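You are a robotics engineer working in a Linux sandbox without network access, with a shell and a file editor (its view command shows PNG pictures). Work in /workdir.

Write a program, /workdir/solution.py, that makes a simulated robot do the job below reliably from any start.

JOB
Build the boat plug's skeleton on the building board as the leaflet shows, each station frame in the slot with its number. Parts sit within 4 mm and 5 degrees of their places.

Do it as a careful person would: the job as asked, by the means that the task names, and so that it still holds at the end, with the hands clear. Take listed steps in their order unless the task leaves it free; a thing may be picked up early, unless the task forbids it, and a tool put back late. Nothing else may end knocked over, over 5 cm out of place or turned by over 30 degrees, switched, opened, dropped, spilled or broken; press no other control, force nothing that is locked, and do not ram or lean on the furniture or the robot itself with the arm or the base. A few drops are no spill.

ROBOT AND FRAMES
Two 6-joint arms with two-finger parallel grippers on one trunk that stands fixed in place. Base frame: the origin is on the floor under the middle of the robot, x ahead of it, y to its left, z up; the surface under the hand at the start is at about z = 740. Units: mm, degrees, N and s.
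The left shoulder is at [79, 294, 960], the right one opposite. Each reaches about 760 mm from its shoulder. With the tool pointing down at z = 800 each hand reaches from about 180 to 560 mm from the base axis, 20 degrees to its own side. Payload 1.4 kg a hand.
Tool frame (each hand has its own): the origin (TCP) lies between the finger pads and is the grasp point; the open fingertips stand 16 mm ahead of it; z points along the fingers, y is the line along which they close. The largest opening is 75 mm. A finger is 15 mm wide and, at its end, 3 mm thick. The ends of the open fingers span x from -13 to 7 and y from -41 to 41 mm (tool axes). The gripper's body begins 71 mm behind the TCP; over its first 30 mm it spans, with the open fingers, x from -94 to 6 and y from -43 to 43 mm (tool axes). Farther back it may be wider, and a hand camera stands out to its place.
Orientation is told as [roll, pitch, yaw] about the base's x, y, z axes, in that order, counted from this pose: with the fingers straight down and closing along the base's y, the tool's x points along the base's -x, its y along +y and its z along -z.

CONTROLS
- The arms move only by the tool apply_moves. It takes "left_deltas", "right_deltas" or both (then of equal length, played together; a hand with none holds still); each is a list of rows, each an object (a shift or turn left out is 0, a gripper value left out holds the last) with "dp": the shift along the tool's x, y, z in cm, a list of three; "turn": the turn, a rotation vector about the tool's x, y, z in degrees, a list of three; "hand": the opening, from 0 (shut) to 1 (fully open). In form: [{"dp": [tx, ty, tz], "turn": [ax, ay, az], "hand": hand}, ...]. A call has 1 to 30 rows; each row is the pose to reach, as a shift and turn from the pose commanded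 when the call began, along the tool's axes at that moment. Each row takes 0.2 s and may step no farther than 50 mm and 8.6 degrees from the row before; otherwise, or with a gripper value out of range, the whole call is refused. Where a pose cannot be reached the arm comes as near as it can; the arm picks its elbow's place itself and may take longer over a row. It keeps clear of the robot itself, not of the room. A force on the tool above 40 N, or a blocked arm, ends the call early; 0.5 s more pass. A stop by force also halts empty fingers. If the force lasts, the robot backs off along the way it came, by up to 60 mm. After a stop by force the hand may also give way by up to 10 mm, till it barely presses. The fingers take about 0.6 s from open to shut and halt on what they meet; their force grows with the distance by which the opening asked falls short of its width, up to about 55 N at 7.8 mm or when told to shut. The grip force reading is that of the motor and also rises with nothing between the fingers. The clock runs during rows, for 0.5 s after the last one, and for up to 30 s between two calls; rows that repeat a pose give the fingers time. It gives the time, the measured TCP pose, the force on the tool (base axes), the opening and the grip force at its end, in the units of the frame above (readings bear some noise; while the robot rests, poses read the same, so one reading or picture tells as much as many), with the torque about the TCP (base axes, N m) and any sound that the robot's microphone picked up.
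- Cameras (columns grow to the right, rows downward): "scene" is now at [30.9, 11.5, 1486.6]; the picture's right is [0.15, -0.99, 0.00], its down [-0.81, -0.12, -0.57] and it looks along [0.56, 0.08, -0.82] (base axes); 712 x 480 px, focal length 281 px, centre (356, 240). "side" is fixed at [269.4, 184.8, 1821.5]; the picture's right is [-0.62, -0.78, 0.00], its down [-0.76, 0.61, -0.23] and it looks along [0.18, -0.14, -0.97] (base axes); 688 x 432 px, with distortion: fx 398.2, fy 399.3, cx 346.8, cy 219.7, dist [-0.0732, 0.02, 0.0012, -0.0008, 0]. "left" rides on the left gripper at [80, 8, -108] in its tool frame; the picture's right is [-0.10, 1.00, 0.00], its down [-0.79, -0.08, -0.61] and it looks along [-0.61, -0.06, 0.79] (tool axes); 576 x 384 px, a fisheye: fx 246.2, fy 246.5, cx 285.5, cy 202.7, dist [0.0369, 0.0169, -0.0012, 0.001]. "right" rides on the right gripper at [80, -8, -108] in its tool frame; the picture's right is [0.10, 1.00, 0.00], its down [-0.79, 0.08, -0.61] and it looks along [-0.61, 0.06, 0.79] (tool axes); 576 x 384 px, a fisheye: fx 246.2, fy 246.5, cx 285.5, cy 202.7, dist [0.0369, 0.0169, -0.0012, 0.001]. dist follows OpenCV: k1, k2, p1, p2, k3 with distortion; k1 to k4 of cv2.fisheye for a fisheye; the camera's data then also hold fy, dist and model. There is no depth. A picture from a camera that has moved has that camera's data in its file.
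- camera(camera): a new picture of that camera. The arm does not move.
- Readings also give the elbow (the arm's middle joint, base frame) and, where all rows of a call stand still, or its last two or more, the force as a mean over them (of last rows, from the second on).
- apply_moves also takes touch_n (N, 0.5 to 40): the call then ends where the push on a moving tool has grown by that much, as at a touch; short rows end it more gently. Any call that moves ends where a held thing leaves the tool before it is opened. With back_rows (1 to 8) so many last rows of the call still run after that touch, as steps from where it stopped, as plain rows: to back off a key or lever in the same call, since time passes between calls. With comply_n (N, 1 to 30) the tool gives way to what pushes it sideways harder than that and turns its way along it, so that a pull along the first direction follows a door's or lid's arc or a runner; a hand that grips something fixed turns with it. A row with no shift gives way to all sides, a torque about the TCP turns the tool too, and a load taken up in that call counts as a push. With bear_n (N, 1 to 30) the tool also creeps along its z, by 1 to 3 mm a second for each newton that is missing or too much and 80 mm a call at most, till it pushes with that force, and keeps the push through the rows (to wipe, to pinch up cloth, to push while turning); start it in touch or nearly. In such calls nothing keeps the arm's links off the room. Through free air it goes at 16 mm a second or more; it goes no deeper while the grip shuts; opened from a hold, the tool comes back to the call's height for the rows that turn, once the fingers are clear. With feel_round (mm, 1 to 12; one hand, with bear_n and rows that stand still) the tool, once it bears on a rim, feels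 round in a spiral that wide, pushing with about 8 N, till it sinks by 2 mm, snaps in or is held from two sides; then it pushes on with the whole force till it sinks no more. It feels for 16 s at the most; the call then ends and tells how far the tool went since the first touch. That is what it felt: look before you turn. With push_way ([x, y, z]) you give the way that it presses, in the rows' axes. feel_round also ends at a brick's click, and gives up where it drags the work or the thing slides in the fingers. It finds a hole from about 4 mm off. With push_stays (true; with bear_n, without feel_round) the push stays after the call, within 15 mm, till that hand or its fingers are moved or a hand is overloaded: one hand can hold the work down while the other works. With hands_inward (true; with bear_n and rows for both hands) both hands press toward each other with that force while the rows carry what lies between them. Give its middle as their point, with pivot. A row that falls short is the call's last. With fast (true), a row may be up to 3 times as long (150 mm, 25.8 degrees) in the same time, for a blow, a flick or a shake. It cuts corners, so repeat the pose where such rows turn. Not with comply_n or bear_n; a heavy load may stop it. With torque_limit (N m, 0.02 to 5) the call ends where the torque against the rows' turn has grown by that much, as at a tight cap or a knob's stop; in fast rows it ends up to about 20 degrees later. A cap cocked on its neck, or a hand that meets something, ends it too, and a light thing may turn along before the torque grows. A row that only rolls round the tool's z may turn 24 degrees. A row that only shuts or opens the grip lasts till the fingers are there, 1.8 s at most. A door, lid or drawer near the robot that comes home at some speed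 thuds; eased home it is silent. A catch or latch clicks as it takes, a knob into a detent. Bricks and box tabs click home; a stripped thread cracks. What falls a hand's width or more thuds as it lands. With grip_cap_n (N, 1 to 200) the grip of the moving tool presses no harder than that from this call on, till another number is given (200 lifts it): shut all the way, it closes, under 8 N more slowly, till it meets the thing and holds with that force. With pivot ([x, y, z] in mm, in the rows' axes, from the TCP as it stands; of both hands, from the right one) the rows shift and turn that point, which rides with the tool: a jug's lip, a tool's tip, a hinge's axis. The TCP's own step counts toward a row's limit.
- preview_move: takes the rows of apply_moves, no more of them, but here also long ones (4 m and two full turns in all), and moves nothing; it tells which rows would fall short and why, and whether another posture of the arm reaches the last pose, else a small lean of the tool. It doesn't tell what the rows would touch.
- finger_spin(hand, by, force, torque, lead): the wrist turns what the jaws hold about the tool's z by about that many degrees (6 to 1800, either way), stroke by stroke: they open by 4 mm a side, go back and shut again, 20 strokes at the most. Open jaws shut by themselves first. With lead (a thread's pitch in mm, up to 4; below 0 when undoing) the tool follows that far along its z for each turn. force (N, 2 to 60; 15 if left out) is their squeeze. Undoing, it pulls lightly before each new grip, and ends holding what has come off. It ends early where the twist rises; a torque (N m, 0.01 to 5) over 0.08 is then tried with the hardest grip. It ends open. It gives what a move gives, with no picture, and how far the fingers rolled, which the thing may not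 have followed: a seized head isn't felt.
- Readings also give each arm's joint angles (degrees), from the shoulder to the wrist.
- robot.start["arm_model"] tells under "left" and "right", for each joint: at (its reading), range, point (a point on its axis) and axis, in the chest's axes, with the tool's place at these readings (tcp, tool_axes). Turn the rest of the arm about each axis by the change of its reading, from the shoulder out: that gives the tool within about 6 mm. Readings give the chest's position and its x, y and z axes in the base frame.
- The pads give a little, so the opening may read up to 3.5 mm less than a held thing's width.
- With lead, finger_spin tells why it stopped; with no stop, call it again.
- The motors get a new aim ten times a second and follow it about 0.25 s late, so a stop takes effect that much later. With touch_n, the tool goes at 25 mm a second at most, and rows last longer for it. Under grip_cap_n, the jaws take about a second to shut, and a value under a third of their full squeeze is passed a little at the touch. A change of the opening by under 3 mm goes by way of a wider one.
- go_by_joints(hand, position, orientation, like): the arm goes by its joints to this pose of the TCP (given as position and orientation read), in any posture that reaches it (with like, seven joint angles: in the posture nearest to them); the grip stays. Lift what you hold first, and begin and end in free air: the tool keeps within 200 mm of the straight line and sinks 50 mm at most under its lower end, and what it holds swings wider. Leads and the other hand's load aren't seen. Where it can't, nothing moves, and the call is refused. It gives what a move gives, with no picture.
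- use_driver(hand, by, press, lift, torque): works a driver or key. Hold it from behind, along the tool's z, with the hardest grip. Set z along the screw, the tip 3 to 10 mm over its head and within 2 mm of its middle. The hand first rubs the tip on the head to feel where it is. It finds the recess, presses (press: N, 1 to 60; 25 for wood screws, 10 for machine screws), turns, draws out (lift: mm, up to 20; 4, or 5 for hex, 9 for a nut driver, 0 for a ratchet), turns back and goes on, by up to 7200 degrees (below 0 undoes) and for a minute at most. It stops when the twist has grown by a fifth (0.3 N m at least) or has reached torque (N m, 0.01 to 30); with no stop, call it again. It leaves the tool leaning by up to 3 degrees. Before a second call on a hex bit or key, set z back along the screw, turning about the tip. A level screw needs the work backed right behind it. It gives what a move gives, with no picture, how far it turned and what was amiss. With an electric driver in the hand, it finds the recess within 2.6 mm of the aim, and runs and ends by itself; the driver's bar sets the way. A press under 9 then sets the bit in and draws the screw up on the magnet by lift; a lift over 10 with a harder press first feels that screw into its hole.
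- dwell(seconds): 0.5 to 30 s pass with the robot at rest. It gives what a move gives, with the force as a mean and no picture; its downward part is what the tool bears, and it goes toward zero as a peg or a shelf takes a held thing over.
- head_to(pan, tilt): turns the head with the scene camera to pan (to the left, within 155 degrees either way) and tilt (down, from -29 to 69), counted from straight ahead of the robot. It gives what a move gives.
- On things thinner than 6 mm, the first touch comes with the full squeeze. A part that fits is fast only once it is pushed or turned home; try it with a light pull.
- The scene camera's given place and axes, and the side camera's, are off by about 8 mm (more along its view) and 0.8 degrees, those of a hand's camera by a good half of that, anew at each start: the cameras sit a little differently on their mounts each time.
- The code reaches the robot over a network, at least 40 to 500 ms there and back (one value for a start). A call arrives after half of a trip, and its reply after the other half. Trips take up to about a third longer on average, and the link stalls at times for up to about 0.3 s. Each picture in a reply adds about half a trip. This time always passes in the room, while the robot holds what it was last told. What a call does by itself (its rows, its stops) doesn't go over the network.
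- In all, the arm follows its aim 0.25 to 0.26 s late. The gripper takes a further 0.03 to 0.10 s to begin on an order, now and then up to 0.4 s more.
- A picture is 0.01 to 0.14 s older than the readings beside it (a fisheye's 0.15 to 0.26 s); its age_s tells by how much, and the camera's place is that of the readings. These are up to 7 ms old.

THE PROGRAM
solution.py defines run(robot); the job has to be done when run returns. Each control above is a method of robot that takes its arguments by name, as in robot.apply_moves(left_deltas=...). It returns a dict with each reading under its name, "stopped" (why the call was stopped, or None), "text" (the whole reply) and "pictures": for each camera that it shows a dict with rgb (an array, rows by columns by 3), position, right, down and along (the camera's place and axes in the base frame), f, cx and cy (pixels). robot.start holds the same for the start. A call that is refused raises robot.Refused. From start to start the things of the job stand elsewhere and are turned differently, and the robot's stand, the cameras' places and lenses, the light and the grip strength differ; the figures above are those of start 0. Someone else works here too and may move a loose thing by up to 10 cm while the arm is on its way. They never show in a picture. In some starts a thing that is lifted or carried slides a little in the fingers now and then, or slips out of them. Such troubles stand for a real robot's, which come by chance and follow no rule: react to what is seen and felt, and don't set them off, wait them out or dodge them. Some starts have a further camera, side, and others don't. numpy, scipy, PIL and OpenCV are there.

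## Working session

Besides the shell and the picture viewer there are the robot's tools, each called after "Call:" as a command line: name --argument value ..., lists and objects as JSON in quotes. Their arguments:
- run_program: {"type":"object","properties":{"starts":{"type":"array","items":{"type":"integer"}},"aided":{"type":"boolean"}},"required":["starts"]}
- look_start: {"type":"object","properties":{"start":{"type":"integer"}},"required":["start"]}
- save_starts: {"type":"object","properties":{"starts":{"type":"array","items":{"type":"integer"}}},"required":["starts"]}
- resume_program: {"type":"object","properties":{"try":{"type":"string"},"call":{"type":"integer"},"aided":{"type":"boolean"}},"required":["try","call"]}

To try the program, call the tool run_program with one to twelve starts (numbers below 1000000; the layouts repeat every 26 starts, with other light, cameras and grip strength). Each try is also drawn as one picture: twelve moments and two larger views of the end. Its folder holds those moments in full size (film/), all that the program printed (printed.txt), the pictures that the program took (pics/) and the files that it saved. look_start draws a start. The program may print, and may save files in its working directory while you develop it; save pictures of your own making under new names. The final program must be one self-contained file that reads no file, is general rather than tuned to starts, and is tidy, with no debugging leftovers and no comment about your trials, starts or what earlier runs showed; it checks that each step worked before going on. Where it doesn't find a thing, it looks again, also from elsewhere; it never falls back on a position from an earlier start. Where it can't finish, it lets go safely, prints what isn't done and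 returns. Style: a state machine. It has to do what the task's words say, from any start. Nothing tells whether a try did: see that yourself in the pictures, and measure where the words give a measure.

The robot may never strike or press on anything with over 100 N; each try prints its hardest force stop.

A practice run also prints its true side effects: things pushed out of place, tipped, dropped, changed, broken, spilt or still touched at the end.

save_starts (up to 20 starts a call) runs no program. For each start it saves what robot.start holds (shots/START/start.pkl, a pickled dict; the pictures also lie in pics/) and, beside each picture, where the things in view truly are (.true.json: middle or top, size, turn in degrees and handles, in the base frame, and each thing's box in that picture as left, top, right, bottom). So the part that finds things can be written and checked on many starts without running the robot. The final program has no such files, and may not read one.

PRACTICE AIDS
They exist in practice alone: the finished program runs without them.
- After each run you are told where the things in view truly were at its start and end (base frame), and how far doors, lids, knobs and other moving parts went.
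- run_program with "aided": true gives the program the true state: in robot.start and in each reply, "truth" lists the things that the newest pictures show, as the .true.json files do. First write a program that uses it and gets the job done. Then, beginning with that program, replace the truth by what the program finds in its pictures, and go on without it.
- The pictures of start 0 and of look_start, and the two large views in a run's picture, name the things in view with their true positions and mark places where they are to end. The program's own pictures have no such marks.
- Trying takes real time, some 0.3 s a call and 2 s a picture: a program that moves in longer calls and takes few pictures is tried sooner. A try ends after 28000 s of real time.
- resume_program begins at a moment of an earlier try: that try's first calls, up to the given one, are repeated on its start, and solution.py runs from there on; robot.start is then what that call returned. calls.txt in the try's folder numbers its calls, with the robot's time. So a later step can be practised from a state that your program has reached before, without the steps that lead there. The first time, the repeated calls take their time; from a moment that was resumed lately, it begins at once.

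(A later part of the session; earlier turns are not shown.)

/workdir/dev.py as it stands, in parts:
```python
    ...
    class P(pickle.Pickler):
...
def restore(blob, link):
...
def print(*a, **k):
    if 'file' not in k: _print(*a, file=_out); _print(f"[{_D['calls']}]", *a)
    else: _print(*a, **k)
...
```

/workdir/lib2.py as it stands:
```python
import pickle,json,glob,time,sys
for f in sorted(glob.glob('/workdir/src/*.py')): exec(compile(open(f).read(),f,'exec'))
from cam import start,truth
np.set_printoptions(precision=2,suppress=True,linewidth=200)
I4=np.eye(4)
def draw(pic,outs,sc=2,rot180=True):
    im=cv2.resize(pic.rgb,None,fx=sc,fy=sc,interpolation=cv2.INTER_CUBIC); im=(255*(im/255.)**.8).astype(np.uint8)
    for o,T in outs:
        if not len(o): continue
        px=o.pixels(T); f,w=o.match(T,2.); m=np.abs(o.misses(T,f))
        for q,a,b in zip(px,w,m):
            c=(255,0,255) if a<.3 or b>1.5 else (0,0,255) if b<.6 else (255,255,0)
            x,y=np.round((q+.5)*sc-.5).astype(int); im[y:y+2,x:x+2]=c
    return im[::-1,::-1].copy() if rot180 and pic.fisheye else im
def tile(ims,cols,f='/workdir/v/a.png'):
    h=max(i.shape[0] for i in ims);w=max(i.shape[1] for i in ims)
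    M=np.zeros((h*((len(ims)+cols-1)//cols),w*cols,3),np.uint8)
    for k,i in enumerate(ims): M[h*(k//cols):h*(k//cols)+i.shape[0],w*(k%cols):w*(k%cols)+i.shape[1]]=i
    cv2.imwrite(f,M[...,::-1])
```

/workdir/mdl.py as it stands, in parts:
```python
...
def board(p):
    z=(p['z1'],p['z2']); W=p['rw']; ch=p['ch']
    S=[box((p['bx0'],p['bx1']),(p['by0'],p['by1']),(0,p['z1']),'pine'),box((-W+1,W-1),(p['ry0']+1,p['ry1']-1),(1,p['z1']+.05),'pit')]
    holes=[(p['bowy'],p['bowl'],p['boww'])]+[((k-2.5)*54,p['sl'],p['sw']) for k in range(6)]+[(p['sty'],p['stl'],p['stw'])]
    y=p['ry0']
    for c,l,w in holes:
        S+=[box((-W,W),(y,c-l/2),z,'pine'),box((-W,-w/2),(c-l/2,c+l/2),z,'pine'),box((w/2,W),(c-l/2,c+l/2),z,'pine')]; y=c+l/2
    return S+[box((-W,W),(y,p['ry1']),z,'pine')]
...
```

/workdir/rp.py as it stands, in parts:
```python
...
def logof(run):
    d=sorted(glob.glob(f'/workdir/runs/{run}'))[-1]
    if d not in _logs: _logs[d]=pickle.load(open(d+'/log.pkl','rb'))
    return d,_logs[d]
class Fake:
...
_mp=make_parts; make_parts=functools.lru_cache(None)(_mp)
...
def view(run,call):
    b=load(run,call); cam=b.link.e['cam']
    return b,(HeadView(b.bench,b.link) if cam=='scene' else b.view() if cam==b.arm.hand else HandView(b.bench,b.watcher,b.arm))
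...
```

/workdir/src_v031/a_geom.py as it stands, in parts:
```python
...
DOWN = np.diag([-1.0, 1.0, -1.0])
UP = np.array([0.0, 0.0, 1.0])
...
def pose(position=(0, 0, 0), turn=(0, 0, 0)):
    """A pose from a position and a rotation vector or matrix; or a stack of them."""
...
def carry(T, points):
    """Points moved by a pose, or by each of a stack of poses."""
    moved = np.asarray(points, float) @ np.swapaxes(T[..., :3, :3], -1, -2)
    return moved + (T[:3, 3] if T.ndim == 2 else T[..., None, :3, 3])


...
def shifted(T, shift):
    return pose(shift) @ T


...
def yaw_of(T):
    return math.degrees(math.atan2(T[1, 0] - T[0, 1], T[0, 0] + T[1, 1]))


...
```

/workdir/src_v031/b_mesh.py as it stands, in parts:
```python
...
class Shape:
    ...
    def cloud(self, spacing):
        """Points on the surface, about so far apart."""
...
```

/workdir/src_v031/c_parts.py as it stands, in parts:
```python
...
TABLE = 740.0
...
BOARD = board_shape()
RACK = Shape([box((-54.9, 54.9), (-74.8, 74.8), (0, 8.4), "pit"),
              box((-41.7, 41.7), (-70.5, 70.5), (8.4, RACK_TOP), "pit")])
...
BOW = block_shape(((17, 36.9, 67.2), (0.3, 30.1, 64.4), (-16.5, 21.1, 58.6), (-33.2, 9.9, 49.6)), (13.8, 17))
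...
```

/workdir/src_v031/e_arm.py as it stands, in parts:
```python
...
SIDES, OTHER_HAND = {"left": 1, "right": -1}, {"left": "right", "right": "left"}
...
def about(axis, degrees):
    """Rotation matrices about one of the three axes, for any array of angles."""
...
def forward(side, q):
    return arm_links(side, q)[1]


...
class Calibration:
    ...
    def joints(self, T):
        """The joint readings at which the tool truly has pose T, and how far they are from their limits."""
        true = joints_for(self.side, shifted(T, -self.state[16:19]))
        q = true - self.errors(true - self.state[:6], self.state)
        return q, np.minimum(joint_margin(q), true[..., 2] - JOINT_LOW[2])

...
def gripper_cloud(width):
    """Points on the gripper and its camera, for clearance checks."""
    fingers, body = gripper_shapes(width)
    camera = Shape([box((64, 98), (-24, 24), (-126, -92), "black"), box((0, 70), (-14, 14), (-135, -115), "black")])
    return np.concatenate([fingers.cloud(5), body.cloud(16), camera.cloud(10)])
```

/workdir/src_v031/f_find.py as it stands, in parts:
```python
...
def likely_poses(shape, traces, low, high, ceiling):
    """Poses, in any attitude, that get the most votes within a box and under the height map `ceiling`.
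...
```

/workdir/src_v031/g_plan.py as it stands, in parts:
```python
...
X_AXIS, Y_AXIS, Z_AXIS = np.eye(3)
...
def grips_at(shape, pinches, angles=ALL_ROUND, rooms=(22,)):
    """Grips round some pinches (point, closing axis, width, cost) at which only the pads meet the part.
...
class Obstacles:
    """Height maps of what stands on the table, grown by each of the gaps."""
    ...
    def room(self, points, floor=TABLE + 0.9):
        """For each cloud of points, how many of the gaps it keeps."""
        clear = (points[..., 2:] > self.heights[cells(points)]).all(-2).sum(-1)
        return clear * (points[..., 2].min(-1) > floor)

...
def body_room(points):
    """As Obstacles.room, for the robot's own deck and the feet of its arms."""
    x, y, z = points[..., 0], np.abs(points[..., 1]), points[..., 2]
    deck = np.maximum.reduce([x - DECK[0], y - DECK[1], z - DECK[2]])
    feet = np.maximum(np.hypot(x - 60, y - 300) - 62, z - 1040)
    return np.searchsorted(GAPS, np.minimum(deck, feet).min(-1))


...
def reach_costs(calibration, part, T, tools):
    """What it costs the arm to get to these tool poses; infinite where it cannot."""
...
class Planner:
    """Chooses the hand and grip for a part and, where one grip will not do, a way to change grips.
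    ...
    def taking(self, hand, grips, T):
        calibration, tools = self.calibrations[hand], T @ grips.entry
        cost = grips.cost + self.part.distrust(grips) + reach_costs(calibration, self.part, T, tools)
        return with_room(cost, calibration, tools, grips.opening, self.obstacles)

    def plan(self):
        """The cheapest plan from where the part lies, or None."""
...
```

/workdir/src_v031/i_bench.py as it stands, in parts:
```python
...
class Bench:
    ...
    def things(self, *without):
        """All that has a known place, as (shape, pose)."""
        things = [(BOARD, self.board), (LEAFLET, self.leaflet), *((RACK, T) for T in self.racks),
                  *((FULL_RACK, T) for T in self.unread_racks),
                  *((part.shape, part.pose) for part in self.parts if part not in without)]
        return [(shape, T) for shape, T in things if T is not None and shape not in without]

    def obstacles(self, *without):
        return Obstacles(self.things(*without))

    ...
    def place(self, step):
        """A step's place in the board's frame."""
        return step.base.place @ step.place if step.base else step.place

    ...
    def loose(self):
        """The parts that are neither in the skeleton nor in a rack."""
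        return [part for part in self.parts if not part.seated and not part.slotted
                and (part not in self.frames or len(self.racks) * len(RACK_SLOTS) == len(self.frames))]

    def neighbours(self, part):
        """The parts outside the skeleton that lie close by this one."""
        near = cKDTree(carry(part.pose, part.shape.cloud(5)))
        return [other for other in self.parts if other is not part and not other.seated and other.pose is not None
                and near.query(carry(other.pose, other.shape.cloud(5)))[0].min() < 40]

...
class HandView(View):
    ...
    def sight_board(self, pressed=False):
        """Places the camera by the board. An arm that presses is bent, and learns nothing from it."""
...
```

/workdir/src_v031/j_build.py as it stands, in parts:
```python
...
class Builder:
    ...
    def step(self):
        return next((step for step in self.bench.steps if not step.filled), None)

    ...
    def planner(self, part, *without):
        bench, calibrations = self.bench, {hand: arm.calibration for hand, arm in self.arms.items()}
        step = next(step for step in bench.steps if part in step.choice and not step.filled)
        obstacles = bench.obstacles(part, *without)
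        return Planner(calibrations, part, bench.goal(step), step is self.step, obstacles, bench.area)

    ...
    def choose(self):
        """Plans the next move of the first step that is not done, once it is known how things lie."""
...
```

```bash
cd /workdir && cat src/c_parts.py; sed -n 1,305p src/h_move.py
```

```text
# ---------------------------------------------------------------------------
# The kit. Each part's own axes are those of the board when it is in its place: y runs from
# the bow to the stern, z is up, and the origin lies in the middle of the part's foot.
# ---------------------------------------------------------------------------

TABLE = 740.0
SLOT_FLOOR, BOARD_TOP = 17.6, 34.3
RACK_FLOOR, RACK_TOP, RACK_PITCH = 9.0, 23.3, 50.0
SHOULDER, SIDE_NOTCH, KEEL_NOTCH, KEEL_GAP = 19.0, 40.9, 52.9, 13.5
STATIONS = 135.0 - 54.0 * np.arange(6)
FRAME_SIZES = ((66.7, 66.7), (74.8, 73.4), (77.4, 80.7), (74.7, 80.7), (66.2, 76.7), (52.4, 70.4))
BOW_POCKET, STERN_POCKET = -185.0, 183.0
FIN_PINS, RUDDER_PINS, PIN_HEIGHT = (-25.0, 15.0), (134.6, 152.5), 12.0
STRINGER_BEND = 9.55e-4
BATTEN_TOP = np.array([(-166.5, 14), (-48.5, 28), (41, 28), (121.5, 14), (166.5, 14)])


def hull_section(half_width, height, angles):
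    """Points (x, z) of the superellipse that all sections of the hull follow."""
    power = 2 / 2.54
    return np.c_[half_width * np.sign(np.cos(angles)) * np.abs(np.cos(angles)) ** power,
                 SHOULDER + (height - SHOULDER) * np.abs(np.sin(angles)) ** power]


def side_notch(k):
    """The x of the inner and the outer wall of a frame's notch for a stringer."""
    from_widest = abs(STATIONS[k] - 27)
    middle, gap = 56.65 - 9.6e-4 * from_widest ** 2, 13.8 + 0.026 * from_widest
    return middle - gap / 2, middle + gap / 2


def frame_shape(k):
    (half_width, height), walls = FRAME_SIZES[k], side_notch(k)
    keel, inner, outer = (math.acos((x / half_width) ** 1.27) for x in (KEEL_GAP / 2, *walls))
    half = [(30, 0), (30, SHOULDER), *hull_section(half_width, height, np.linspace(0, outer, 5)),
            (walls[1], SIDE_NOTCH), (walls[0], SIDE_NOTCH),
            *hull_section(half_width, height, np.linspace(inner, keel, 5)), (KEEL_GAP / 2, KEEL_NOTCH)]
    return Shape([plate(half + [(-x, z) for x, z in half[::-1]], 1, 12, "brown")])


def block_shape(sections, tenon):
    rings = [[(x, y, z) for x, z in hull_section(half_width, height, np.linspace(0, math.pi, 15))]
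             for y, half_width, height in sections]
    return Shape([(rings, "green"), box((-tenon[0], tenon[0]), (-tenon[1], tenon[1]), (0, SHOULDER), "green")])


def stringer_shape():
    return Shape([([[(x - STRINGER_BEND * y * y, y, z) for x, z in ((-6.15, 0), (6.15, 0), (6.15, 14), (-6.15, 14))]
                    for y in np.linspace(-165.4, 165.4, 13)], "pine")])


def batten_shape():
    profile = [(166.5, 0), (-166.5, 0), *BATTEN_TOP]
    corners = np.arange(6) * math.pi / 3
    pins = [([[(2.6 * math.cos(a), y + 2.6 * math.sin(a), z) for a in corners] for z in (foot, foot + PIN_HEIGHT)],
             "steel") for places, foot in ((FIN_PINS, 28), (RUDDER_PINS, 14)) for y in places]
    return Shape([plate(profile, 0, 12, "mahogany")] + pins)


def blade_shape(half_length, top_front, height, colour):
    outline = [(half_length, 0), (-half_length, 0), (-half_length, 13.7), (top_front, height), (half_length, height)]
    return Shape([plate(outline, 0, 12, colour)])


def board_shape():
    wall, levels = 41.9, (SLOT_FLOOR, BOARD_TOP)
    solids = [box((-74.8, 74.4), (-234.7, 234.7), (0, SLOT_FLOOR), "pine"),
              box((-40, 40), (-217, 213), (1, SLOT_FLOOR + 0.05), "pit")]
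    holes = [(BOW_POCKET, 17.4, 14.35), *((y, 6.32, 30.25) for y in STATIONS[::-1]), (STERN_POCKET, 15.45, 25.3)]
    reached = -219
    for y, half_length, half_width in holes:
        along = (y - half_length, y + half_length)
        solids += [box((-wall, wall), (reached, along[0]), levels, "pine"),
                   box((-wall, -half_width), along, levels, "pine"), box((half_width, wall), along, levels, "pine")]
        reached = along[1]
    return Shape(solids + [box((-wall, wall), (reached, 215), levels, "pine")])


BOARD = board_shape()
RACK = Shape([box((-54.9, 54.9), (-74.8, 74.8), (0, 8.4), "pit"),
              box((-41.7, 41.7), (-70.5, 70.5), (8.4, RACK_TOP), "pit")])
FULL_RACK = Shape([box((-55, 55), (-75, 75), (0, 12), "pit"),
                   plate([(70, 25), (70, 55), (40, 82), (-40, 82), (-70, 55), (-70, 25)], 1, 112, "brown")])
RACK_SLOTS = [pose((0, y, RACK_FLOOR)) for y in (-RACK_PITCH, 0, RACK_PITCH)]
LEAFLET = Shape([plate([(0, 0), (134, 265), (137, 264), (3, 0)], 1, 420, "paper")])
FRAMES = [frame_shape(k) for k in range(6)]
STERN = block_shape(((-15.1, 57.1, 67), (15.1, 49.9, 62)), (25, 15))
BOW = block_shape(((17, 36.9, 67.2), (0.3, 30.1, 64.4), (-16.5, 21.1, 58.6), (-33.2, 9.9, 49.6)), (13.8, 17))
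STRINGER, BATTEN = stringer_shape(), batten_shape()
FIN, RUDDER = blade_shape(35.9, -11.9, 55, "red"), blade_shape(18.9, -2.7, 42, "blue")


# ---------------------------------------------------------------------------
# Moving an arm
# ---------------------------------------------------------------------------

SLACK = np.array([0.12, 0.25, -0.4, 0.6, 0.6, 0.6])
CALL_ROWS = 30


class Link:
    """The robot with its latest readings. A call that is refused or stopped is a setback."""

    def __init__(self, robot):
        self.robot, self.readings, self.arms = robot, robot.start, []

    def call(self, control, **arguments):
        try:
            reply = getattr(self.robot, control)(**arguments)
        except self.robot.Refused as reason:
            raise Setback(f"{control} was refused: {reason}") from None
        if "left_position" in reply:
            self.readings = reply
        if reply.get("stopped"):
            for arm in self.arms:
                arm.aim, arm.parked = arm.posture, False
            raise Setback(reply["stopped"].split(";")[0])
        return reply

    def picture(self, camera):
        return Picture(self.call("camera", camera=camera)["pictures"][camera])


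def swings(size, count=6):
    """Shrinking swings to and fro; they leave the joints in the middle of their friction."""
    return np.outer(np.repeat(np.linspace(size, 0.7, count) * (-1) ** np.arange(count), 2), SLACK)


class Arm:
    """One arm. `aim` is the posture last asked for; `held` is the pose in its camera of `load`, taken by `grip`."""

    def __init__(self, link, hand):
        self.link, self.hand, self.side = link, hand, SIDES[hand]
        start = link.readings
        told = Picture(start["pictures"][hand]).told
        self.calibration = Calibration(self.side, inv(read_pose(start, hand)) @ told)
        self.aim, self.parked, self.calibrated = self.posture, False, False
        self.load = self.held = self.grip = None
        link.arms.append(self)

    @property
    def posture(self):
        return joints_for(self.side, read_pose(self.link.readings, self.hand))

    @property
    def width(self):
        return float(self.link.readings[self.hand + "_width"])

    @property
    def tool(self):
        return self.calibration.tool(self.posture)

    @property
    def hold(self):
        """The tool's pose on its load."""
        return inv(self.calibration.mount() @ self.held)

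    @property
    def load_pose(self):
        return self.tool @ inv(self.hold)

    def slack(self, shift, turn):
        """The spread of the load's pose if it may have slid and turned so much between the pads."""
        return spread_at(spread_of(shift, 0.5, shift, 0.5, turn, 0.5), inv(self.hold @ pose(PAD)))

    def shapes(self):
        return [(shape, self.tool) for shape in gripper_shapes(round(self.width))]

    def send(self, postures, opening=None, **options):
        """Runs one call's rows."""
        steps = [between(forward(self.side, self.aim), T) for T in forward(self.side, np.array(postures))]
        rows = [{"dp": (step[:3] / 10).tolist(), "turn": step[3:].tolist()} for step in steps]
        if opening is not None:
            rows[0]["hand"] = float(opening / FULL_OPENING)
        self.link.call("apply_moves", **{self.hand + "_deltas": rows}, **options)
        self.aim, self.parked = postures[-1], False

    def play(self, postures, opening=None):
        """Runs through some postures, a row each."""
        while len(postures):
            turns = np.abs(np.diff([self.aim, *postures[:CALL_ROWS]], axis=0)).sum(1).cumsum()
            count = max(1, np.sum(turns < 170))
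            self.send(postures[:count], opening)
            postures = postures[count:]
            lag = between(forward(self.side, self.aim), forward(self.side, self.posture))
            if np.linalg.norm(lag * (1, 1, 1, 4, 4, 4)) > 45:
                self.aim = self.posture
                raise Setback(f"the {self.hand} arm fell short")

    def take_reading_for_aim(self, play=0.0):
        """Where the tool has come to rest, give or take some play, tells of the position that was asked for."""
        T = forward(self.side, self.aim)
        miss = (forward(self.side, self.posture) - T)[:3, 3]
        self.aim = joints_for(self.side, shifted(T, miss * (1 - play ** 2 / (miss @ miss + play ** 2 + 1e-9))))
        return np.linalg.norm(miss)

    def paced(self, way, stride, ramp=()):
        """Rows along a way of postures, the tool going so many mm in each; shorter ones at its ends, by `ramp`."""
        fine = np.concatenate([np.linspace(a, b, 2 + int(np.abs(b - a).max() / 3))[1:] for a, b in zip(way, way[1:])])
        fine = np.r_[way[:1], fine]
        tools = forward(self.side, fine)
        steps = inv(tools[:-1]) @ tools[1:]
        turns = np.degrees(Rotation.from_matrix(steps[:, :3, :3]).magnitude())
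        gone = np.cumsum(np.r_[0, np.maximum(np.linalg.norm(steps[:, :3, 3], axis=1), 5.6 * turns)])
        ramp = np.r_[0, ramp] * min(stride, gone[-1] / 2)
        inner = np.linspace(ramp[-1], gone[-1] - ramp[-1], 2 + int((gone[-1] - 2 * ramp[-1]) / stride))
        marks = np.r_[ramp[:-1], inner, gone[-1] - ramp[-2::-1]][1:]
        return list(np.array([np.interp(marks, gone, column) for column in fine.T]).T)

    def line(self, T, stride=10.0):
        """Postures that take the tool straight to the true pose T."""
        here = self.calibration.tool(self.aim)
        step = between(here, T)
        count = 1 + int(max(np.linalg.norm(step[:3]), 5.6 * np.linalg.norm(step[3:])) / stride)
        tools = np.array([nudged(here, step * k / count) for k in range(1, count + 1)])
        postures, margins = self.calibration.joints(tools)
        if margins.min() < -1:
            raise Setback(f"the {self.hand} arm cannot go straight there")
        return list(postures)

    def glide(self, T, opening=None, stride=10.0):
        postures = self.line(T, stride)
        self.play(postures + postures[-1:], opening)

    def settle(self, postures, size=1.8):
        """Runs through the postures and comes to rest at the last; gives by how many mm it has missed it."""
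        *_, before, q = self.aim, *postures
        braking = [q + share * (before - q) for share in (0.5, 0.2, 0)]
        self.play(postures[:-1] + braking + list(q + swings(size)) + [q])
        return self.take_reading_for_aim(play=2.0)

    def press(self, force, rows, radii=(0, 0), correction=SAME):
        """Bears straight down for some rows, after a correction, circling out to radii in x and y and in again."""
        count, here = np.arange(rows), self.calibration.tool(self.aim)
        shares = np.interp(count / rows, (0, 0.15, 0.45, 0.95), (0, 0.7, 1, 0))
        shifts = shares[:, None] * np.c_[radii[0] * np.cos(1.1 * count), radii[1] * np.sin(1.1 * count), 0 * count]
        postures = self.calibration.joints(shifted(correction @ here, shifts))[0]
        if postures[:, 2].min() < JOINT_LOW[2]:
            raise Setback(f"the {self.hand} arm is too far stretched to press")
        postures[:-1] += np.outer(np.resize((1, 1, -1, -1), rows - 1), SLACK)
        self.send(list(postures), bear_n=force, push_way=(-self.tool[2, :3]).tolist())
        self.take_reading_for_aim()

    def shift(self, shift):
        goal = self.within_reach(shifted(self.calibration.tool(self.aim), shift))
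        self.play(self.paced([self.aim, goal], 12))

    def set_opening(self, opening):
        self.play([self.aim], min(opening, FULL_OPENING))

    def close_on(self, part, T, grip):
        """Goes on to a grip of the part at T, and takes it."""
        entry = T @ grip.entry
        if self.settle(self.line(entry), size=1.4) > 6:
            self.aim = self.posture
            raise Setback(f"the fingers do not get round the {part.name}")
        self.set_opening(0)
        if not grip.width - 5 < self.width < grip.width + 3:
            raise Setback(f"the fingers missed the {part.name}")
        hold = nudged(grip.hold, between(entry, self.tool) * (1, 0, 1, 0, 1, 0))
        self.load, self.held, self.grip = part, inv(hold @ self.calibration.mount()), grip

    def let_go(self):
        self.load = None
        self.set_opening(min(self.grip.width + 12, self.grip.opening))

    def check_hold(self):
        """Notes a load that has slipped out as fallen; tells whether the hand holds one."""
        if self.load and self.width < self.grip.width - 5:
            self.load.pose, self.load.slotted, self.load.fallen = None, False, True
            self.load = None
        return self.load is not None

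    def get_clear(self):
        """Lifts a load; or opens a little and draws back along the fingers."""
        if self.check_hold():
            self.shift(50 * UP)
        elif np.abs(self.aim - park_posture(self.side)).max() > 10:
            self.set_opening(self.width + 10)
            self.shift(-60 * self.tool[:3, 2])

    def within_reach(self, T):
        """A posture for the pose T, drawn in toward the shoulder as far as needed."""
        inward = unit(np.array([60 - T[0, 3], 300 * self.side - T[1, 3], 0]))
        postures = self.calibration.joints(np.array([shifted(T, inward * pull) for pull in range(0, 250, 8)]))[0]
        q = postures[np.argmax(postures[:, 2] > JOINT_LOW[2] + 5)]
        return np.clip(q, JOINT_LOW + 3, JOINT_HIGH - 3)

    def cloud(self, opening):
        """Points on the gripper and its load, in the tool's frame."""
        points = gripper_cloud(round(opening))
        if self.load is None:
            return points
        return np.r_[points, carry(inv(self.hold), self.load.shape.cloud(5))]

    def high_way(self, goal, height):
        """Postures that rise to a height over the table, cross over, and sink to the posture `goal`."""
        sides = []
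        for q in (self.aim, goal):
            T = self.calibration.tool(q)
            rise = TABLE + height - T[2, 3]
            sides.append([q] + [self.within_reach(shifted(T, UP * rise * share)) for share in (0.5, 1) if rise > 5])
        return sides[0] + sides[1][::-1]

    def low_way(self, goal, obstacles, lane):
        """Postures that take the load close over what lies beneath: toward the robot as far as x = lane,
        along the table while it turns, and from there to its goal."""
        middle, cloud = carry(inv(self.hold), [self.load.shape.middle]), self.cloud(self.width)
        first, last = carry(self.calibration.tool(np.array([self.aim, goal])), middle)[:, 0]
        corners = np.array([first, *np.minimum((first, last), (lane, np.inf, np.inf)), last])
        legs = np.linspace(0, 3, 76)
        tools = self.calibration.tool(self.aim + np.clip(legs - 1, 0, 1)[:, None] * (goal - self.aim))
        places = np.array([np.interp(legs, range(4), column) for column in corners.T]).T * (1, 1, 0)
        tools = shifted(tools, places - carry(tools, middle)[:, 0])
        points = carry(tools, cloud)
        way = np.cumsum(np.r_[0, np.linalg.norm(np.diff(points, axis=0), axis=-1).max(1)])
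        heights = obstacles.rise(points, DECK[0] + 12 + (self.tool - forward(self.side, self.posture))[0, 3])
        heights[[0, -1]] = np.maximum(heights[[0, -1]], (first[2], last[2]))
        heights = (heights - 0.8 * np.abs(way - way[:, None])).max(1)
        return [self.aim, *(self.within_reach(shifted(T, UP * z)) for T, z in zip(tools, heights)), goal]

    def tightness(self, way, obstacles, cloud):
        """What a way costs for its length and, far more, for passing close by things."""
        postures = np.array(self.paced(way, 12))
        tools, as_read = self.calibration.tool(postures), forward(self.side, postures)
        room = np.minimum(obstacles.room(carry(tools, cloud)), 1 + body_room(carry(as_read, cloud)))
        gone = np.cumsum(np.r_[0, np.linalg.norm(np.diff(tools[:, :3, 3], axis=0), axis=1)])
        wanted = np.searchsorted(GAPS, 0.45 * np.minimum(gone, gone[-1] - gone))
        return np.sum(np.maximum(wanted - room, 0) ** 2) + 5 * np.sum(room == 0) + gone[-1] / 400

    def route(self, goal, obstacles, opening=None, lanes=()):
        """The rows that lead to the posture `goal`. A load keeps low, in the first of `lanes` that is not too tight."""
        cloud = self.cloud(max(self.width, opening or 0))
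        ways = [self.low_way(goal, obstacles, lane) for lane in lanes]
        ways += [self.high_way(goal, height) for height in (0, 100, 140, 180, 220, 260, 300)]
        costs = [self.tightness(way, obstacles, cloud) + 6 * min(n, len(lanes)) for n, way in enumerate(ways)]
        return self.paced(ways[np.argmin(costs)], 25 if self.load else 42, ramp=(0.2, 0.55))

    def travel(self, goal, obstacles, opening=None, lanes=()):
        self.play(self.route(goal, obstacles, opening, lanes) + [goal] * 3, opening)

    def outlook(self, worker, T, things):
        """A posture from which the camera sees the broad side of the other arm's load at T; or None."""
        shape, tool = worker.load.shape, T @ worker.hold
        points = carry(T, shape.vertices[::1 + len(shape.vertices) // 30])
        low, high = (-330, -150, 80, -20, -35, -100), (30, 330, 230, 20, 15, 50)
        draws = np.random.default_rng(0).uniform(low, high, (20000, 6)) * np.tile((1, self.side), 3)
        tools = tool_pose(draws[:, :3] + (*points.mean(0)[:2], TABLE), draws[:, 3:])
        postures, margins = self.calibration.joints(tools)
        cameras = tools @ self.calibration.mount()
        rays = points - cameras[:, None, :3, 3]
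        worth = np.abs(rays @ tool[:3, 1]) / (np.sum(rays ** 2, -1) + 150 ** 2)
        rays = unit(rays @ cameras[:, :3, :3])
        worth *= (np.abs(rays[..., 0]) < 0.8) & (np.abs(rays[..., 1]) < 0.55) & (rays[..., 2] > 0.55)
        working = np.array([worker.calibration.joints(shifted(tool, UP * rise))[0] for rise in (0, 50)])
        usable = (margins > 10) & (arms_gap(self.side, postures[:, None], working).min(1) > 35)
        obstacles, cloud = Obstacles(things + [(shape, T)]), gripper_cloud(FULL_OPENING)
        hands = [(s, tool) for s in gripper_shapes(round(worker.width))]
        choices = []
        for n in np.argsort(-worth.mean(1) * usable)[:300]:
            way = np.linspace(self.aim, postures[n], 12)
            if (usable[n] and obstacles.room(carry(tools[n], cloud)) == len(GAPS)
                    and body_room(carry(forward(self.side, postures[n]), cloud)) == len(GAPS)
                    and arms_gap(self.side, way[:, None], working).min() > 25):
                own_hand = [(s, tools[n]) for s in gripper_shapes(FULL_OPENING)]
                scene = [(s, inv(cameras[n]) @ B) for s, B in things + hands + own_hand]
                free = cast(rays[n], scene, UP)[0] > np.linalg.norm(points - cameras[n, :3, 3], axis=1) - 3
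                choices.append(((worth[n] * free).mean(), n))
                if len(choices) == 60:
                    break
        return postures[max(choices)[1]] if choices else None

    def looks_at(self, point, obstacles, count=4):
        """Postures from which the camera sees a point from close by, each from another side."""
        draws = np.random.default_rng(0).uniform((-45, -60, -100, 170), (45, 25, 100, 240), (3000, 4))
        tools = tool_pose(np.zeros((len(draws), 3)), draws[:, :3])
        cameras = tools @ self.calibration.mount()
        lines = cameras[:, :3, :3] @ unit(np.array([0, -0.35, 1]))
        tools = shifted(tools, point - draws[:, 3:] * lines - cameras[:, :3, 3])
        postures, margins = self.calibration.joints(tools)
        cloud = gripper_cloud(FULL_OPENING)[::3]
        room = np.minimum(obstacles.room(carry(tools, cloud)), body_room(carry(forward(self.side, postures), cloud)))
        usable = np.flatnonzero((margins > 8) & (room == len(GAPS)))
        chosen = sorted(usable, key=lambda n: lines[n, 2])[:1]
        while 0 < len(chosen) < count:
            steep = usable[lines[usable, 2] < max(-0.7, lines[chosen[0], 2] + 0.25)]
            chosen.append(steep[(lines[steep] @ lines[chosen].T).max(1).argmin()])
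        return sorted(postures[chosen], key=lambda q: q[5])

    def park(self, obstacles):
        if not self.parked:
            position, angles = park_pose(self.side)
            self.play(self.route(park_posture(self.side), obstacles))
            self.link.call("go_by_joints", hand=self.hand, position=position, orientation=angles)
            self.parked = True
```

```bash
cd /workdir && cat > h29.py <<'E'
exec(open('rp.py').read())
import time
def _desc(T):
    e = Rotation.from_matrix(T[:3, :3] @ DOWN).as_euler('xyz', degrees=True); return f'{T[:3, 3].round().astype(int)}{e.round().astype(int)}'
RUNS=(('032_start79',618),('032_start83',266))
for run,call in RUNS:
    d,(log,snaps)=logof(run)
    k=[k for k in snaps if k[1]=='choose' and k[0]<=call][-2]
    call=k[0]
    e=[e for e in log if e['call']<=call][-1]
    b=restore(snaps[k],Fake(e,d))
    part=[p for p in b.step.choice if not p.seated and p.pose is not None and p.fallen][0]
    t=time.time(); P=b.planner(part); p=P.plan()
    print(run,part.name,carry(part.pose,part.shape.middle).round(),part.pose[2,:3].round(2),'board',b.bench.board[:3,3].round(),p and (p.cost,p.hand),round(time.time()-t,1))
    print([(q.name,carry(q.pose,q.shape.middle).round(),round(yaw_of(q.pose))) for q in b.bench.loose() if q.pose is not None])
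    b.searched=b.reviewed=True; b.leads=[]
    try: b.choose(); p=b.plan; print('   CHOOSE',p.part.name,p.hand,p.cost,p.final,p.grip.opening,_desc(p.part.pose@p.grip.entry),_desc(p.target@p.grip.hold))
    except Setback as s: print('   ',s,[o.name for o in b.bench.neighbours(part)],[bool(b.planner(part,o).plan()) for o in b.bench.neighbours(part)])
    for name,g in (('grips',part.grips),('spare',part.spare_grips)):
        for h in SIDES:
            c=P.calibrations[h]; tools=part.pose@g.entry
            r=reach_costs(c,part,part.pose,tools); ok=np.isfinite(r)
            tk=P.taking(h,g,part.pose)
            print('  ',name,h,len(r),'reach',ok.sum(),'room',np.isfinite(tk).sum())
    e2=[e for e in log if e['call']<=call and e['cam']!='scene'][-4:]
    cv2.imwrite(f'v/{run}.png',np.hstack([cv2.imread(f"{d}/p{e['call']:04d}.png")[::-1,::-1] for e in e2[:3]]))
cv2.imwrite('v/a.png',np.vstack([cv2.imread(f'v/{r}.png') for r,_ in RUNS]))
E
python3 h29.py
```

```text
032_start79 stringer [449.  37. 759.] [-1.    0.02  0.03] board [533.  17. 740.] None 0.5
[('stringer', array([449.,  37., 759.]), 2), ('keel batten', array([416.,  39., 760.]), 0), ('rudder', array([751., 353., 761.]), 118), ('fin', array([ 413., -347.,  768.]), 35)]
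    no grip reaches the stringer ['keel batten'] [False]
   grips left 3932 reach 0 room 0
   grips right 3932 reach 0 room 0
   spare left 1488 reach 276 room 0
   spare right 1488 reach 240 room 0
032_start83 bow block [ 301. -356.  770.] [-0.01  0.74  0.68] board [482.   1. 740.] None 0.0
[('bow block', array([ 301., -356.,  770.]), 67), ('stern block', array([350., 204., 774.]), -5), ('stringer', array([255., -21., 747.]), 1), ('stringer', array([310.,   0., 747.]), 0), ('keel batten', array([358., -52., 760.]), 1), ('rudder', array([285., 418., 761.]), 156), ('fin', array([ 316., -244.,  768.]), 18)]
    no grip reaches the bow block [] []
   grips left 216 reach 0 room 0
   grips right 216 reach 0 room 0
   spare left 319 reach 10 room 0
   spare right 319 reach 18 room 0
```

View /workdir/v/a.png

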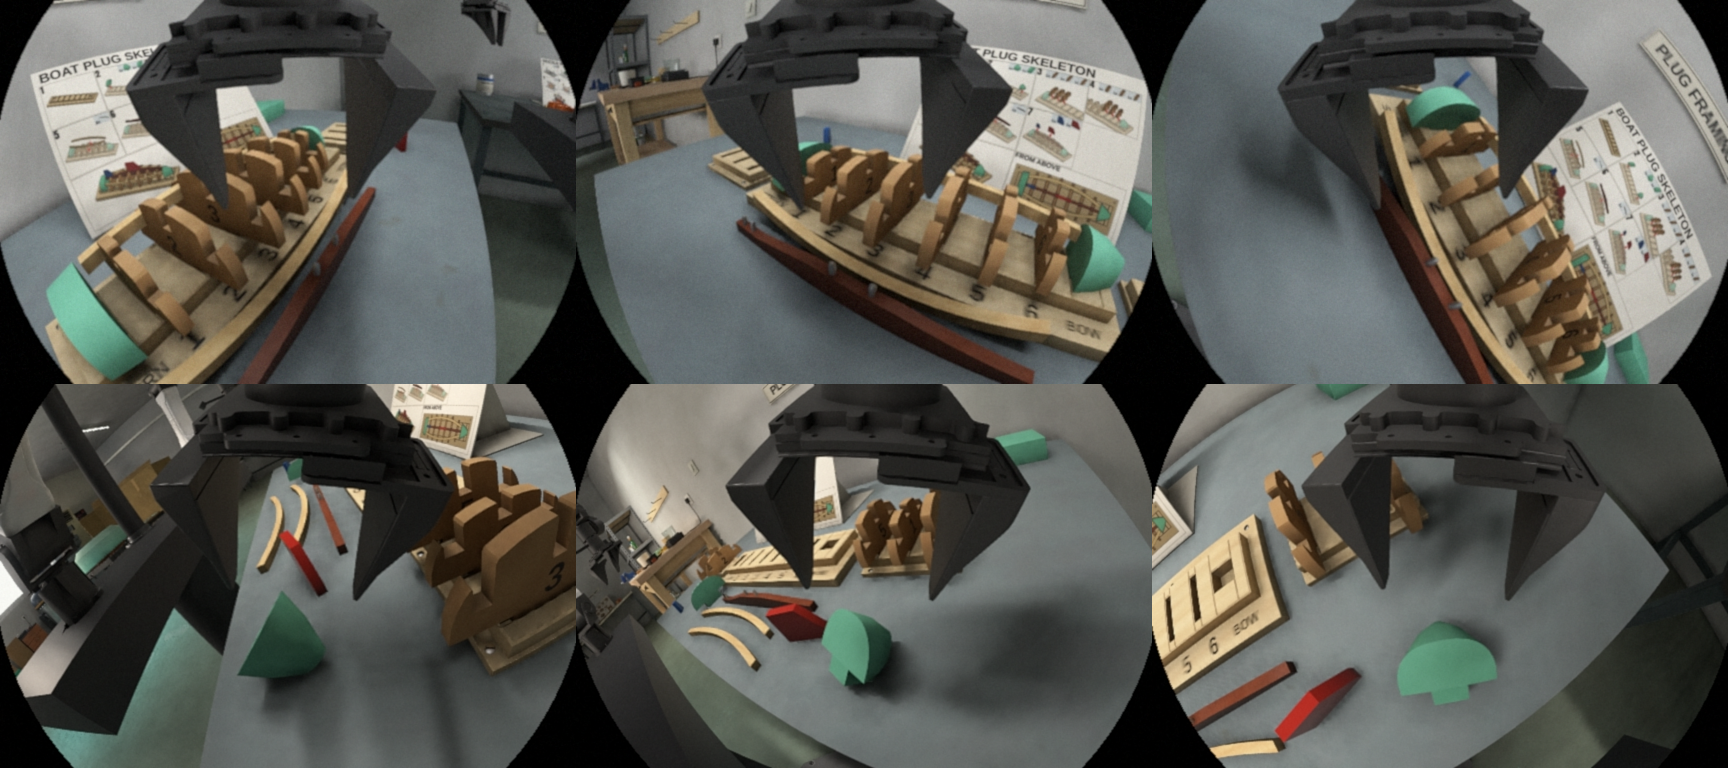

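```bash
cd /workdir && cat > h30.py <<'E'
exec(open('rp.py').read())
import time,sys
from scipy.spatial import ConvexHull
d,(log,snaps)=logof('032_start83')
k=[k for k in snaps if k[1]=='choose'][-2]
b=restore(snaps[k],Fake([e for e in log if e['call']<=k[0]][-1],d))
cal={h:a.calibration for h,a in b.arms.items()}
def com(shape):
    P=shape.cloud(3); return P.mean(0)
def attitudes(shape):
    V=shape.vertices; H=ConvexHull(V); c=com(shape); out=[]
    for eq in H.equations:
        n=eq[:3]
        if any(n@m>0.995 for m,_ in out): continue
        on=V[np.abs(V@n+eq[3])<0.15]
        R=Rotation.align_vectors([[0,0,-1]],[n])[0].as_matrix()
        try: h=ConvexHull((on@R.T)[:,:2])
        except Exception: continue
        m=-(h.equations[:,:2]@(R@c)[:2]+h.equations[:,2]).max()
        if m>0.5: out.append((n,(R,m)))
    return out
def rate(part,R,N=60,full=False):
    rng=np.random.default_rng(1); ok=0; bad=[]
    obs=Obstacles([(BOARD,b.bench.board)])
    for i in range(N):
        T=pose((0,0,0),about(2,np.array([rng.uniform(0,360)]))[0]@R)
        p=np.array([rng.uniform(270,360),rng.uniform(-380,380),0])
        if part.slender: T=pose((0,0,0),about(2,np.array([rng.uniform(-25,25)+180*rng.integers(2)-yaw_of(pose((0,0,0),R))]))[0]@R); p[1]/=3
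        T=shifted(T,p-carry(T,part.shape.middle)*(1,1,0)); T=shifted(T,UP*(TABLE-carry(T,part.shape.vertices)[:,2].min()))
        part.pose,part.fallen,part.slotted,part.failed_entries=T,True,False,[]
        step=[s for s in b.bench.steps if any(q.name==part.name for q in s.choice)][0]
        P=Planner(cal,part,b.bench.board@b.bench.place(step),True,obs,b.bench.area)
        if full: good=P.plan() is not None
        else: good=any(np.isfinite(P.taking(h,g,T)).any() for h in SIDES for g in (part.grips,part.spare_grips))
        ok+=good
    return ok/N
if __name__=='__main__':
  for part in _mp():
    if part.name in('frame 2','frame 4','frame 5'): continue
    for n,(R,m) in attitudes(part.shape):
        print(part.name,'down',n.round(2),'margin',round(m,1),'rate',round(rate(part,R,30),2),flush=True)
E
time python3 -u h30.py
```

```text
bow block down [ 0.64  0.   -0.77] margin 3.7 rate 1.0
bow block down [-0.   -0.76 -0.65] margin 11.5 rate 0.93
bow block down [-0.64  0.   -0.77] margin 3.7 rate 1.0
bow block down [-0.87 -0.47  0.13] margin 2.9 rate 1.0
bow block down [ 0.87 -0.47  0.13] margin 2.9 rate 1.0
bow block down [ 0.09 -0.32  0.94] margin 2.8 rate 1.0
bow block down [-0.09 -0.32  0.94] margin 2.8 rate 1.0
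bow block down [-0. -0. -1.] margin 13.8 rate 1.0
bow block down [ 0. -1.  0.] margin 9.4 rate 1.0
bow block down [-0.  1.  0.] margin 31.6 rate 1.0
stern block down [-0.05  0.16  0.99] margin 1.8 rate 1.0
stern block down [0.05 0.16 0.99] margin 1.5 rate 1.0
stern block down [-0.   -1.   -0.01] margin 11.3 rate 1.0
stern block down [-0.    1.   -0.01] margin 8.7 rate 1.0
stern block down [-0. -0. -1.] margin 14.2 rate 1.0
frame 1 down [-0. -0. -1.] margin 6.0 rate 1.0
frame 1 down [ 0. -1. -0.] margin 33.2 rate 1.0
frame 1 down [-0. -0.  1.] margin 6.0 rate 1.0
frame 1 down [-0.  1. -0.] margin 33.2 rate 1.0
frame 3 down [-0. -0. -1.] margin 6.0 rate 1.0
frame 3 down [ 0. -1. -0.] margin 40.0 rate 1.0
frame 3 down [-0.  1. -0.] margin 40.0 rate 1.0
frame 3 down [-0. -0.  1.] margin 6.0 rate 1.0
frame 6 down [-0. -0. -1.] margin 6.0 rate 1.0
frame 6 down [ 0. -1. -0.] margin 33.1 rate 1.0
frame 6 down [-0. -0.  1.] margin 6.0 rate 1.0
frame 6 down [-0.  1. -0.] margin 33.1 rate 1.0
stringer down [-1.  0.  0.] margin 6.7 rate 1.0
stringer down [0. 0. 1.] margin 15.4 rate 0.0
stringer down [-0. -0. -1.] margin 15.4 rate 1.0
stringer down [-1.  0.  0.] margin 6.7 rate 1.0
stringer down [0. 0. 1.] margin 15.4 rate 0.0
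stringer down [-0. -0. -1.] margin 15.4 rate 1.0
keel batten down [0. 1. 0.] margin 2.1 rate 1.0
keel batten down [ 0.  0. -1.] margin 6.0 rate 1.0
keel batten down [ 0. -1.  0.] margin 2.1 rate 1.0
keel batten down [-1. -0. -0.] margin 11.9 rate 1.0
keel batten down [ 1. -0.  0.] margin 11.9 rate 1.0
keel batten down [-0.  0.  1.] margin 2.6 rate 1.0
rudder down [-1. -0. -0.] margin 15.5 rate 1.0
rudder down [-0. -0.  1.] margin 4.8 rate 1.0
rudder down [-0.   -0.87  0.5 ] margin 6.0 rate 1.0
rudder down [ 1. -0.  0.] margin 15.5 rate 1.0
rudder down [0. 1. 0.] margin 6.0 rate 1.0
rudder down [ 0.  0. -1.] margin 6.0 rate 1.0
fin down [-1. -0. -0.] margin 24.9 rate 1.0
fin down [-0. -0.  1.] margin 6.0 rate 1.0
fin down [-0.   -0.86  0.5 ] margin 6.0 rate 1.0
fin down [ 1. -0.  0.] margin 24.9 rate 1.0
fin down [0. 1. 0.] margin 6.0 rate 1.0
fin down [ 0.  0. -1.] margin 6.0 rate 1.0
real	0m46.588s
user	0m51.616s
sys	0m0.159s
```

```bash
cd /workdir && cat > h31.py <<'E'
__name__='x'
exec(open('h30.py').read())
bow=_mp()[0]
R=[r for n,(r,m) in attitudes(BOW) if n[1]<-0.7 and n[2]<-0.6][0]
base=[((0, y, 9), X_AXIS, 27.6, 0) for y in (-6, 6)] + [((x, 0, 9), Y_AXIS, 34, 0) for x in (-5, 5)] + [((0, 8, 33), Z_AXIS, 66, 4)]
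T83=[p for p in b.bench.parts if p.name=='bow block'][0].pose.copy()
obs83=b.bench.obstacles(b.bench.parts[0])
for name,extra in (('base',[]),('tenon11',[((0, 11, 9), X_AXIS, 27.6, 0)]),('tenon13',[((0, 13, 10), X_AXIS, 27.6, 0)]),
     ('cheek',[((0, 10, 50), X_AXIS, 52, 4)]),('cheek2',[((0, -8, 30), X_AXIS, 56, 4)]),('cheek3',[((0, -16, 30), X_AXIS, 48, 4)]),
     ('Z side',[((x, 9, 38), Z_AXIS, 38, 4) for x in (-24,24)])):
    bow.spare_grips=grips_at(BOW,base+extra,rooms=(22,9))
    r=rate(bow,R,150)
    bow.pose=T83
    P=Planner(cal,bow,b.bench.board@b.bench.steps[0].place,True,obs83,b.bench.area); p=P.plan()
    print(name,len(bow.spare_grips.cost),r,p and (p.cost,p.hand,p.grip.width,(T83@p.grip.entry)[:3,2].round(2),bool(p.next_grip)),flush=True)
E
time python3 -u h31.py
```

```text
base 319 0.94 None
tenon11 364 0.9866666666666667 None
tenon13 342 0.9866666666666667 None
cheek 319 0.94 None
cheek2 391 0.9533333333333334 None
cheek3 391 0.9533333333333334 None
Z side 319 0.94 None
real	0m16.022s
user	0m16.926s
sys	0m0.144s
```

```bash
cd /workdir && cat > h32.py <<'E'
__name__='x'
exec(open('h30.py').read())
bow=_mp()[0]
T=[p for p in b.bench.parts if p.name=='bow block'][0].pose.copy()
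print('low',carry(T,BOW.vertices)[:,2].min(), 'truth',[ (t['centre']) for t in log[-1]['truth'] if 'bow' in t['name']])
obs=b.bench.obstacles(b.bench.parts[0]); bow.pose=T; bow.fallen=True
print([ (s is RACK, B[:3,3].round()) for s,B in b.bench.things() if s is RACK])
for extra in ([((0, 11, 9), X_AXIS, 27.6, 0)],[((0, -8, 30), X_AXIS, 56, 4)]):
    g=grips_at(BOW,extra,rooms=(22,9))
    for h in SIDES:
        c=cal[h]; tools=T@g.entry; r=reach_costs(c,bow,T,tools)
        for n in np.flatnonzero(np.isfinite(r)):
            cl=gripper_cloud(g.opening[n]); pts=carry(tools[n],cl)
            ar=forward(c.side,c.joints(tools[n])[0])
            print(h,g.opening[n],tools[n][:3,2].round(2),'x',tools[n][:3,0].round(2),'cost',r[n].round(1),'room',obs.room(pts),'low',pts[:,2].min().round(1),'body',body_room(carry(ar,cl)))
E
time python3 -u h32.py; grep -n "JOINT_LOW\b.*=" src/e_arm.py; grep -n "FINGER\b.*=" -A3 src/e_arm.py
```

```text
low 740.3391814312323 truth [[306.0, -355.0, 768.0]]
[(True, array([ 484., -344.,  740.])), (True, array([479., 346., 740.]))]
right 75.0 [-0.28  0.11 -0.95] x [-0.88  0.37  0.3 ] cost 0.5 room 0 low 758.6 body 4
right 75.0 [-0.43  0.17 -0.89] x [-0.82  0.34  0.46] cost 1.1 room 0 low 758.1 body 4
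right 65.0 [-0.28  0.11 -0.95] x [-0.88  0.37  0.3 ] cost 0.5 room 0 low 758.6 body 4
right 65.0 [-0.43  0.17 -0.89] x [-0.82  0.34  0.46] cost 1.1 room 0 low 758.1 body 4
9:JOINT_LOW = np.array([-148, -88, 33, -88, 2, -118.0])
12:FINGER = np.array([(-49.3, -63, 2.9, 23.7), (-18.8, -36.6, 1.5, 11), (-10, -28, 0.6, 7.5), (16, -6, 0, 2.9)])
13-HAND_BALLS = np.array([(-44, 0, -85, 80), (-44, 0, -160, 55), (72, 0, -112, 40), (-10, 0, -20, 50.0)])
14-
15-
real	0m3.816s
user	0m4.067s
sys	0m0.132s
```

```bash
cd /workdir && cat > h33.py <<'E'
exec(open('rp.py').read())
import time
run='032_start80'
d,(log,snaps)=logof(run)
cs=[e['call'] for e in log if 79<=e['call']<=92 and e['cam']!='scene'][-4:]
print(cs,[t for t in log[-1]['truth'] if 'bow' in t['name']])
vs=[]
for c in cs:
    b,v=view(run,c); v.sight_board(); vs.append(v)
part=b.bench.parts[0]
P=b.bench.likely_poses(part,vs,carry(part.pose,part.shape.middle))
for T in P: print(carry(T,BOW.middle).round(),T[:3,1].round(2),T[:3,2].round(2))
print([(q.name,carry(q.pose,q.shape.middle).round()) for q in b.bench.loose() if q.pose is not None], b.bench.board[:3,3])
cv2.imwrite('v/a.png',np.vstack([np.hstack([cv2.imread(f"{d}/p{c:04d}.png")[::-1,::-1] for c in two]) for two in (cs[:2],cs[2:])]))
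E
time python3 -u h33.py
```

```text
[84, 87, 90, 92] [{'name': 'bow block', 'centre': [350.0, -160.0, 779.0], 'size': [50.0, 74.0, 67.0], 'yaw': -115.0, 'tilt': 61, 'foot_top_z': [737.0, 821.0]}]
[ 346. -157.  766.] [-0.73  0.52  0.44] [ 0.02  0.66 -0.75]
[ 347. -156.  765.] [-0.79  0.47  0.4 ] [ 0.05  0.7  -0.71]
[ 345. -157.  766.] [-0.85  0.39  0.35] [ 0.03  0.69 -0.72]
[ 343. -157.  766.] [-0.75  0.54  0.39] [ 0.04  0.63 -0.78]
[ 347. -157.  765.] [-0.77  0.5   0.39] [ 0.06  0.68 -0.73]
[ 341. -161.  766.] [-0.12  0.87  0.48] [ 0.15  0.5  -0.86]
[ 340. -161.  766.] [0.03 0.86 0.5 ] [ 0.42  0.45 -0.79]
[ 339. -162.  766.] [0.08 0.93 0.37] [ 0.27  0.34 -0.9 ]
[ 346. -158.  767.] [-0.86  0.42  0.28] [ 0.09  0.68 -0.73]
[ 338. -163.  766.] [-0.12  0.86  0.5 ] [ 0.13  0.51 -0.85]
[ 333. -155.  765.] [0.84 0.2  0.51] [ 0.27  0.65 -0.71]
[ 346. -156.  767.] [-0.88  0.35  0.32] [ 0.08  0.77 -0.63]
[ 335. -155.  765.] [0.85 0.17 0.5 ] [ 0.31  0.61 -0.73]
[ 341. -155.  774.] [-0.21 -0.16 -0.96] [-0.6  -0.76  0.26]
[ 336. -149.  765.] [ 0.85 -0.2   0.49] [ 0.52  0.51 -0.69]
[ 333. -156.  766.] [0.77 0.39 0.5 ] [ 0.16  0.65 -0.74]
[('bow block', array([ 341., -163.,  766.])), ('stern block', array([295., 279., 774.])), ('stringer', array([243.,  15., 747.])), ('stringer', array([308.,  -0., 747.])), ('keel batten', array([374.,   7., 760.])), ('rudder', array([373., 421., 761.])), ('fin', array([ 321., -386.,  768.]))] [479.28  -0.99 740.  ]
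real	0m6.391s
user	0m7.518s
sys	0m0.260s
```

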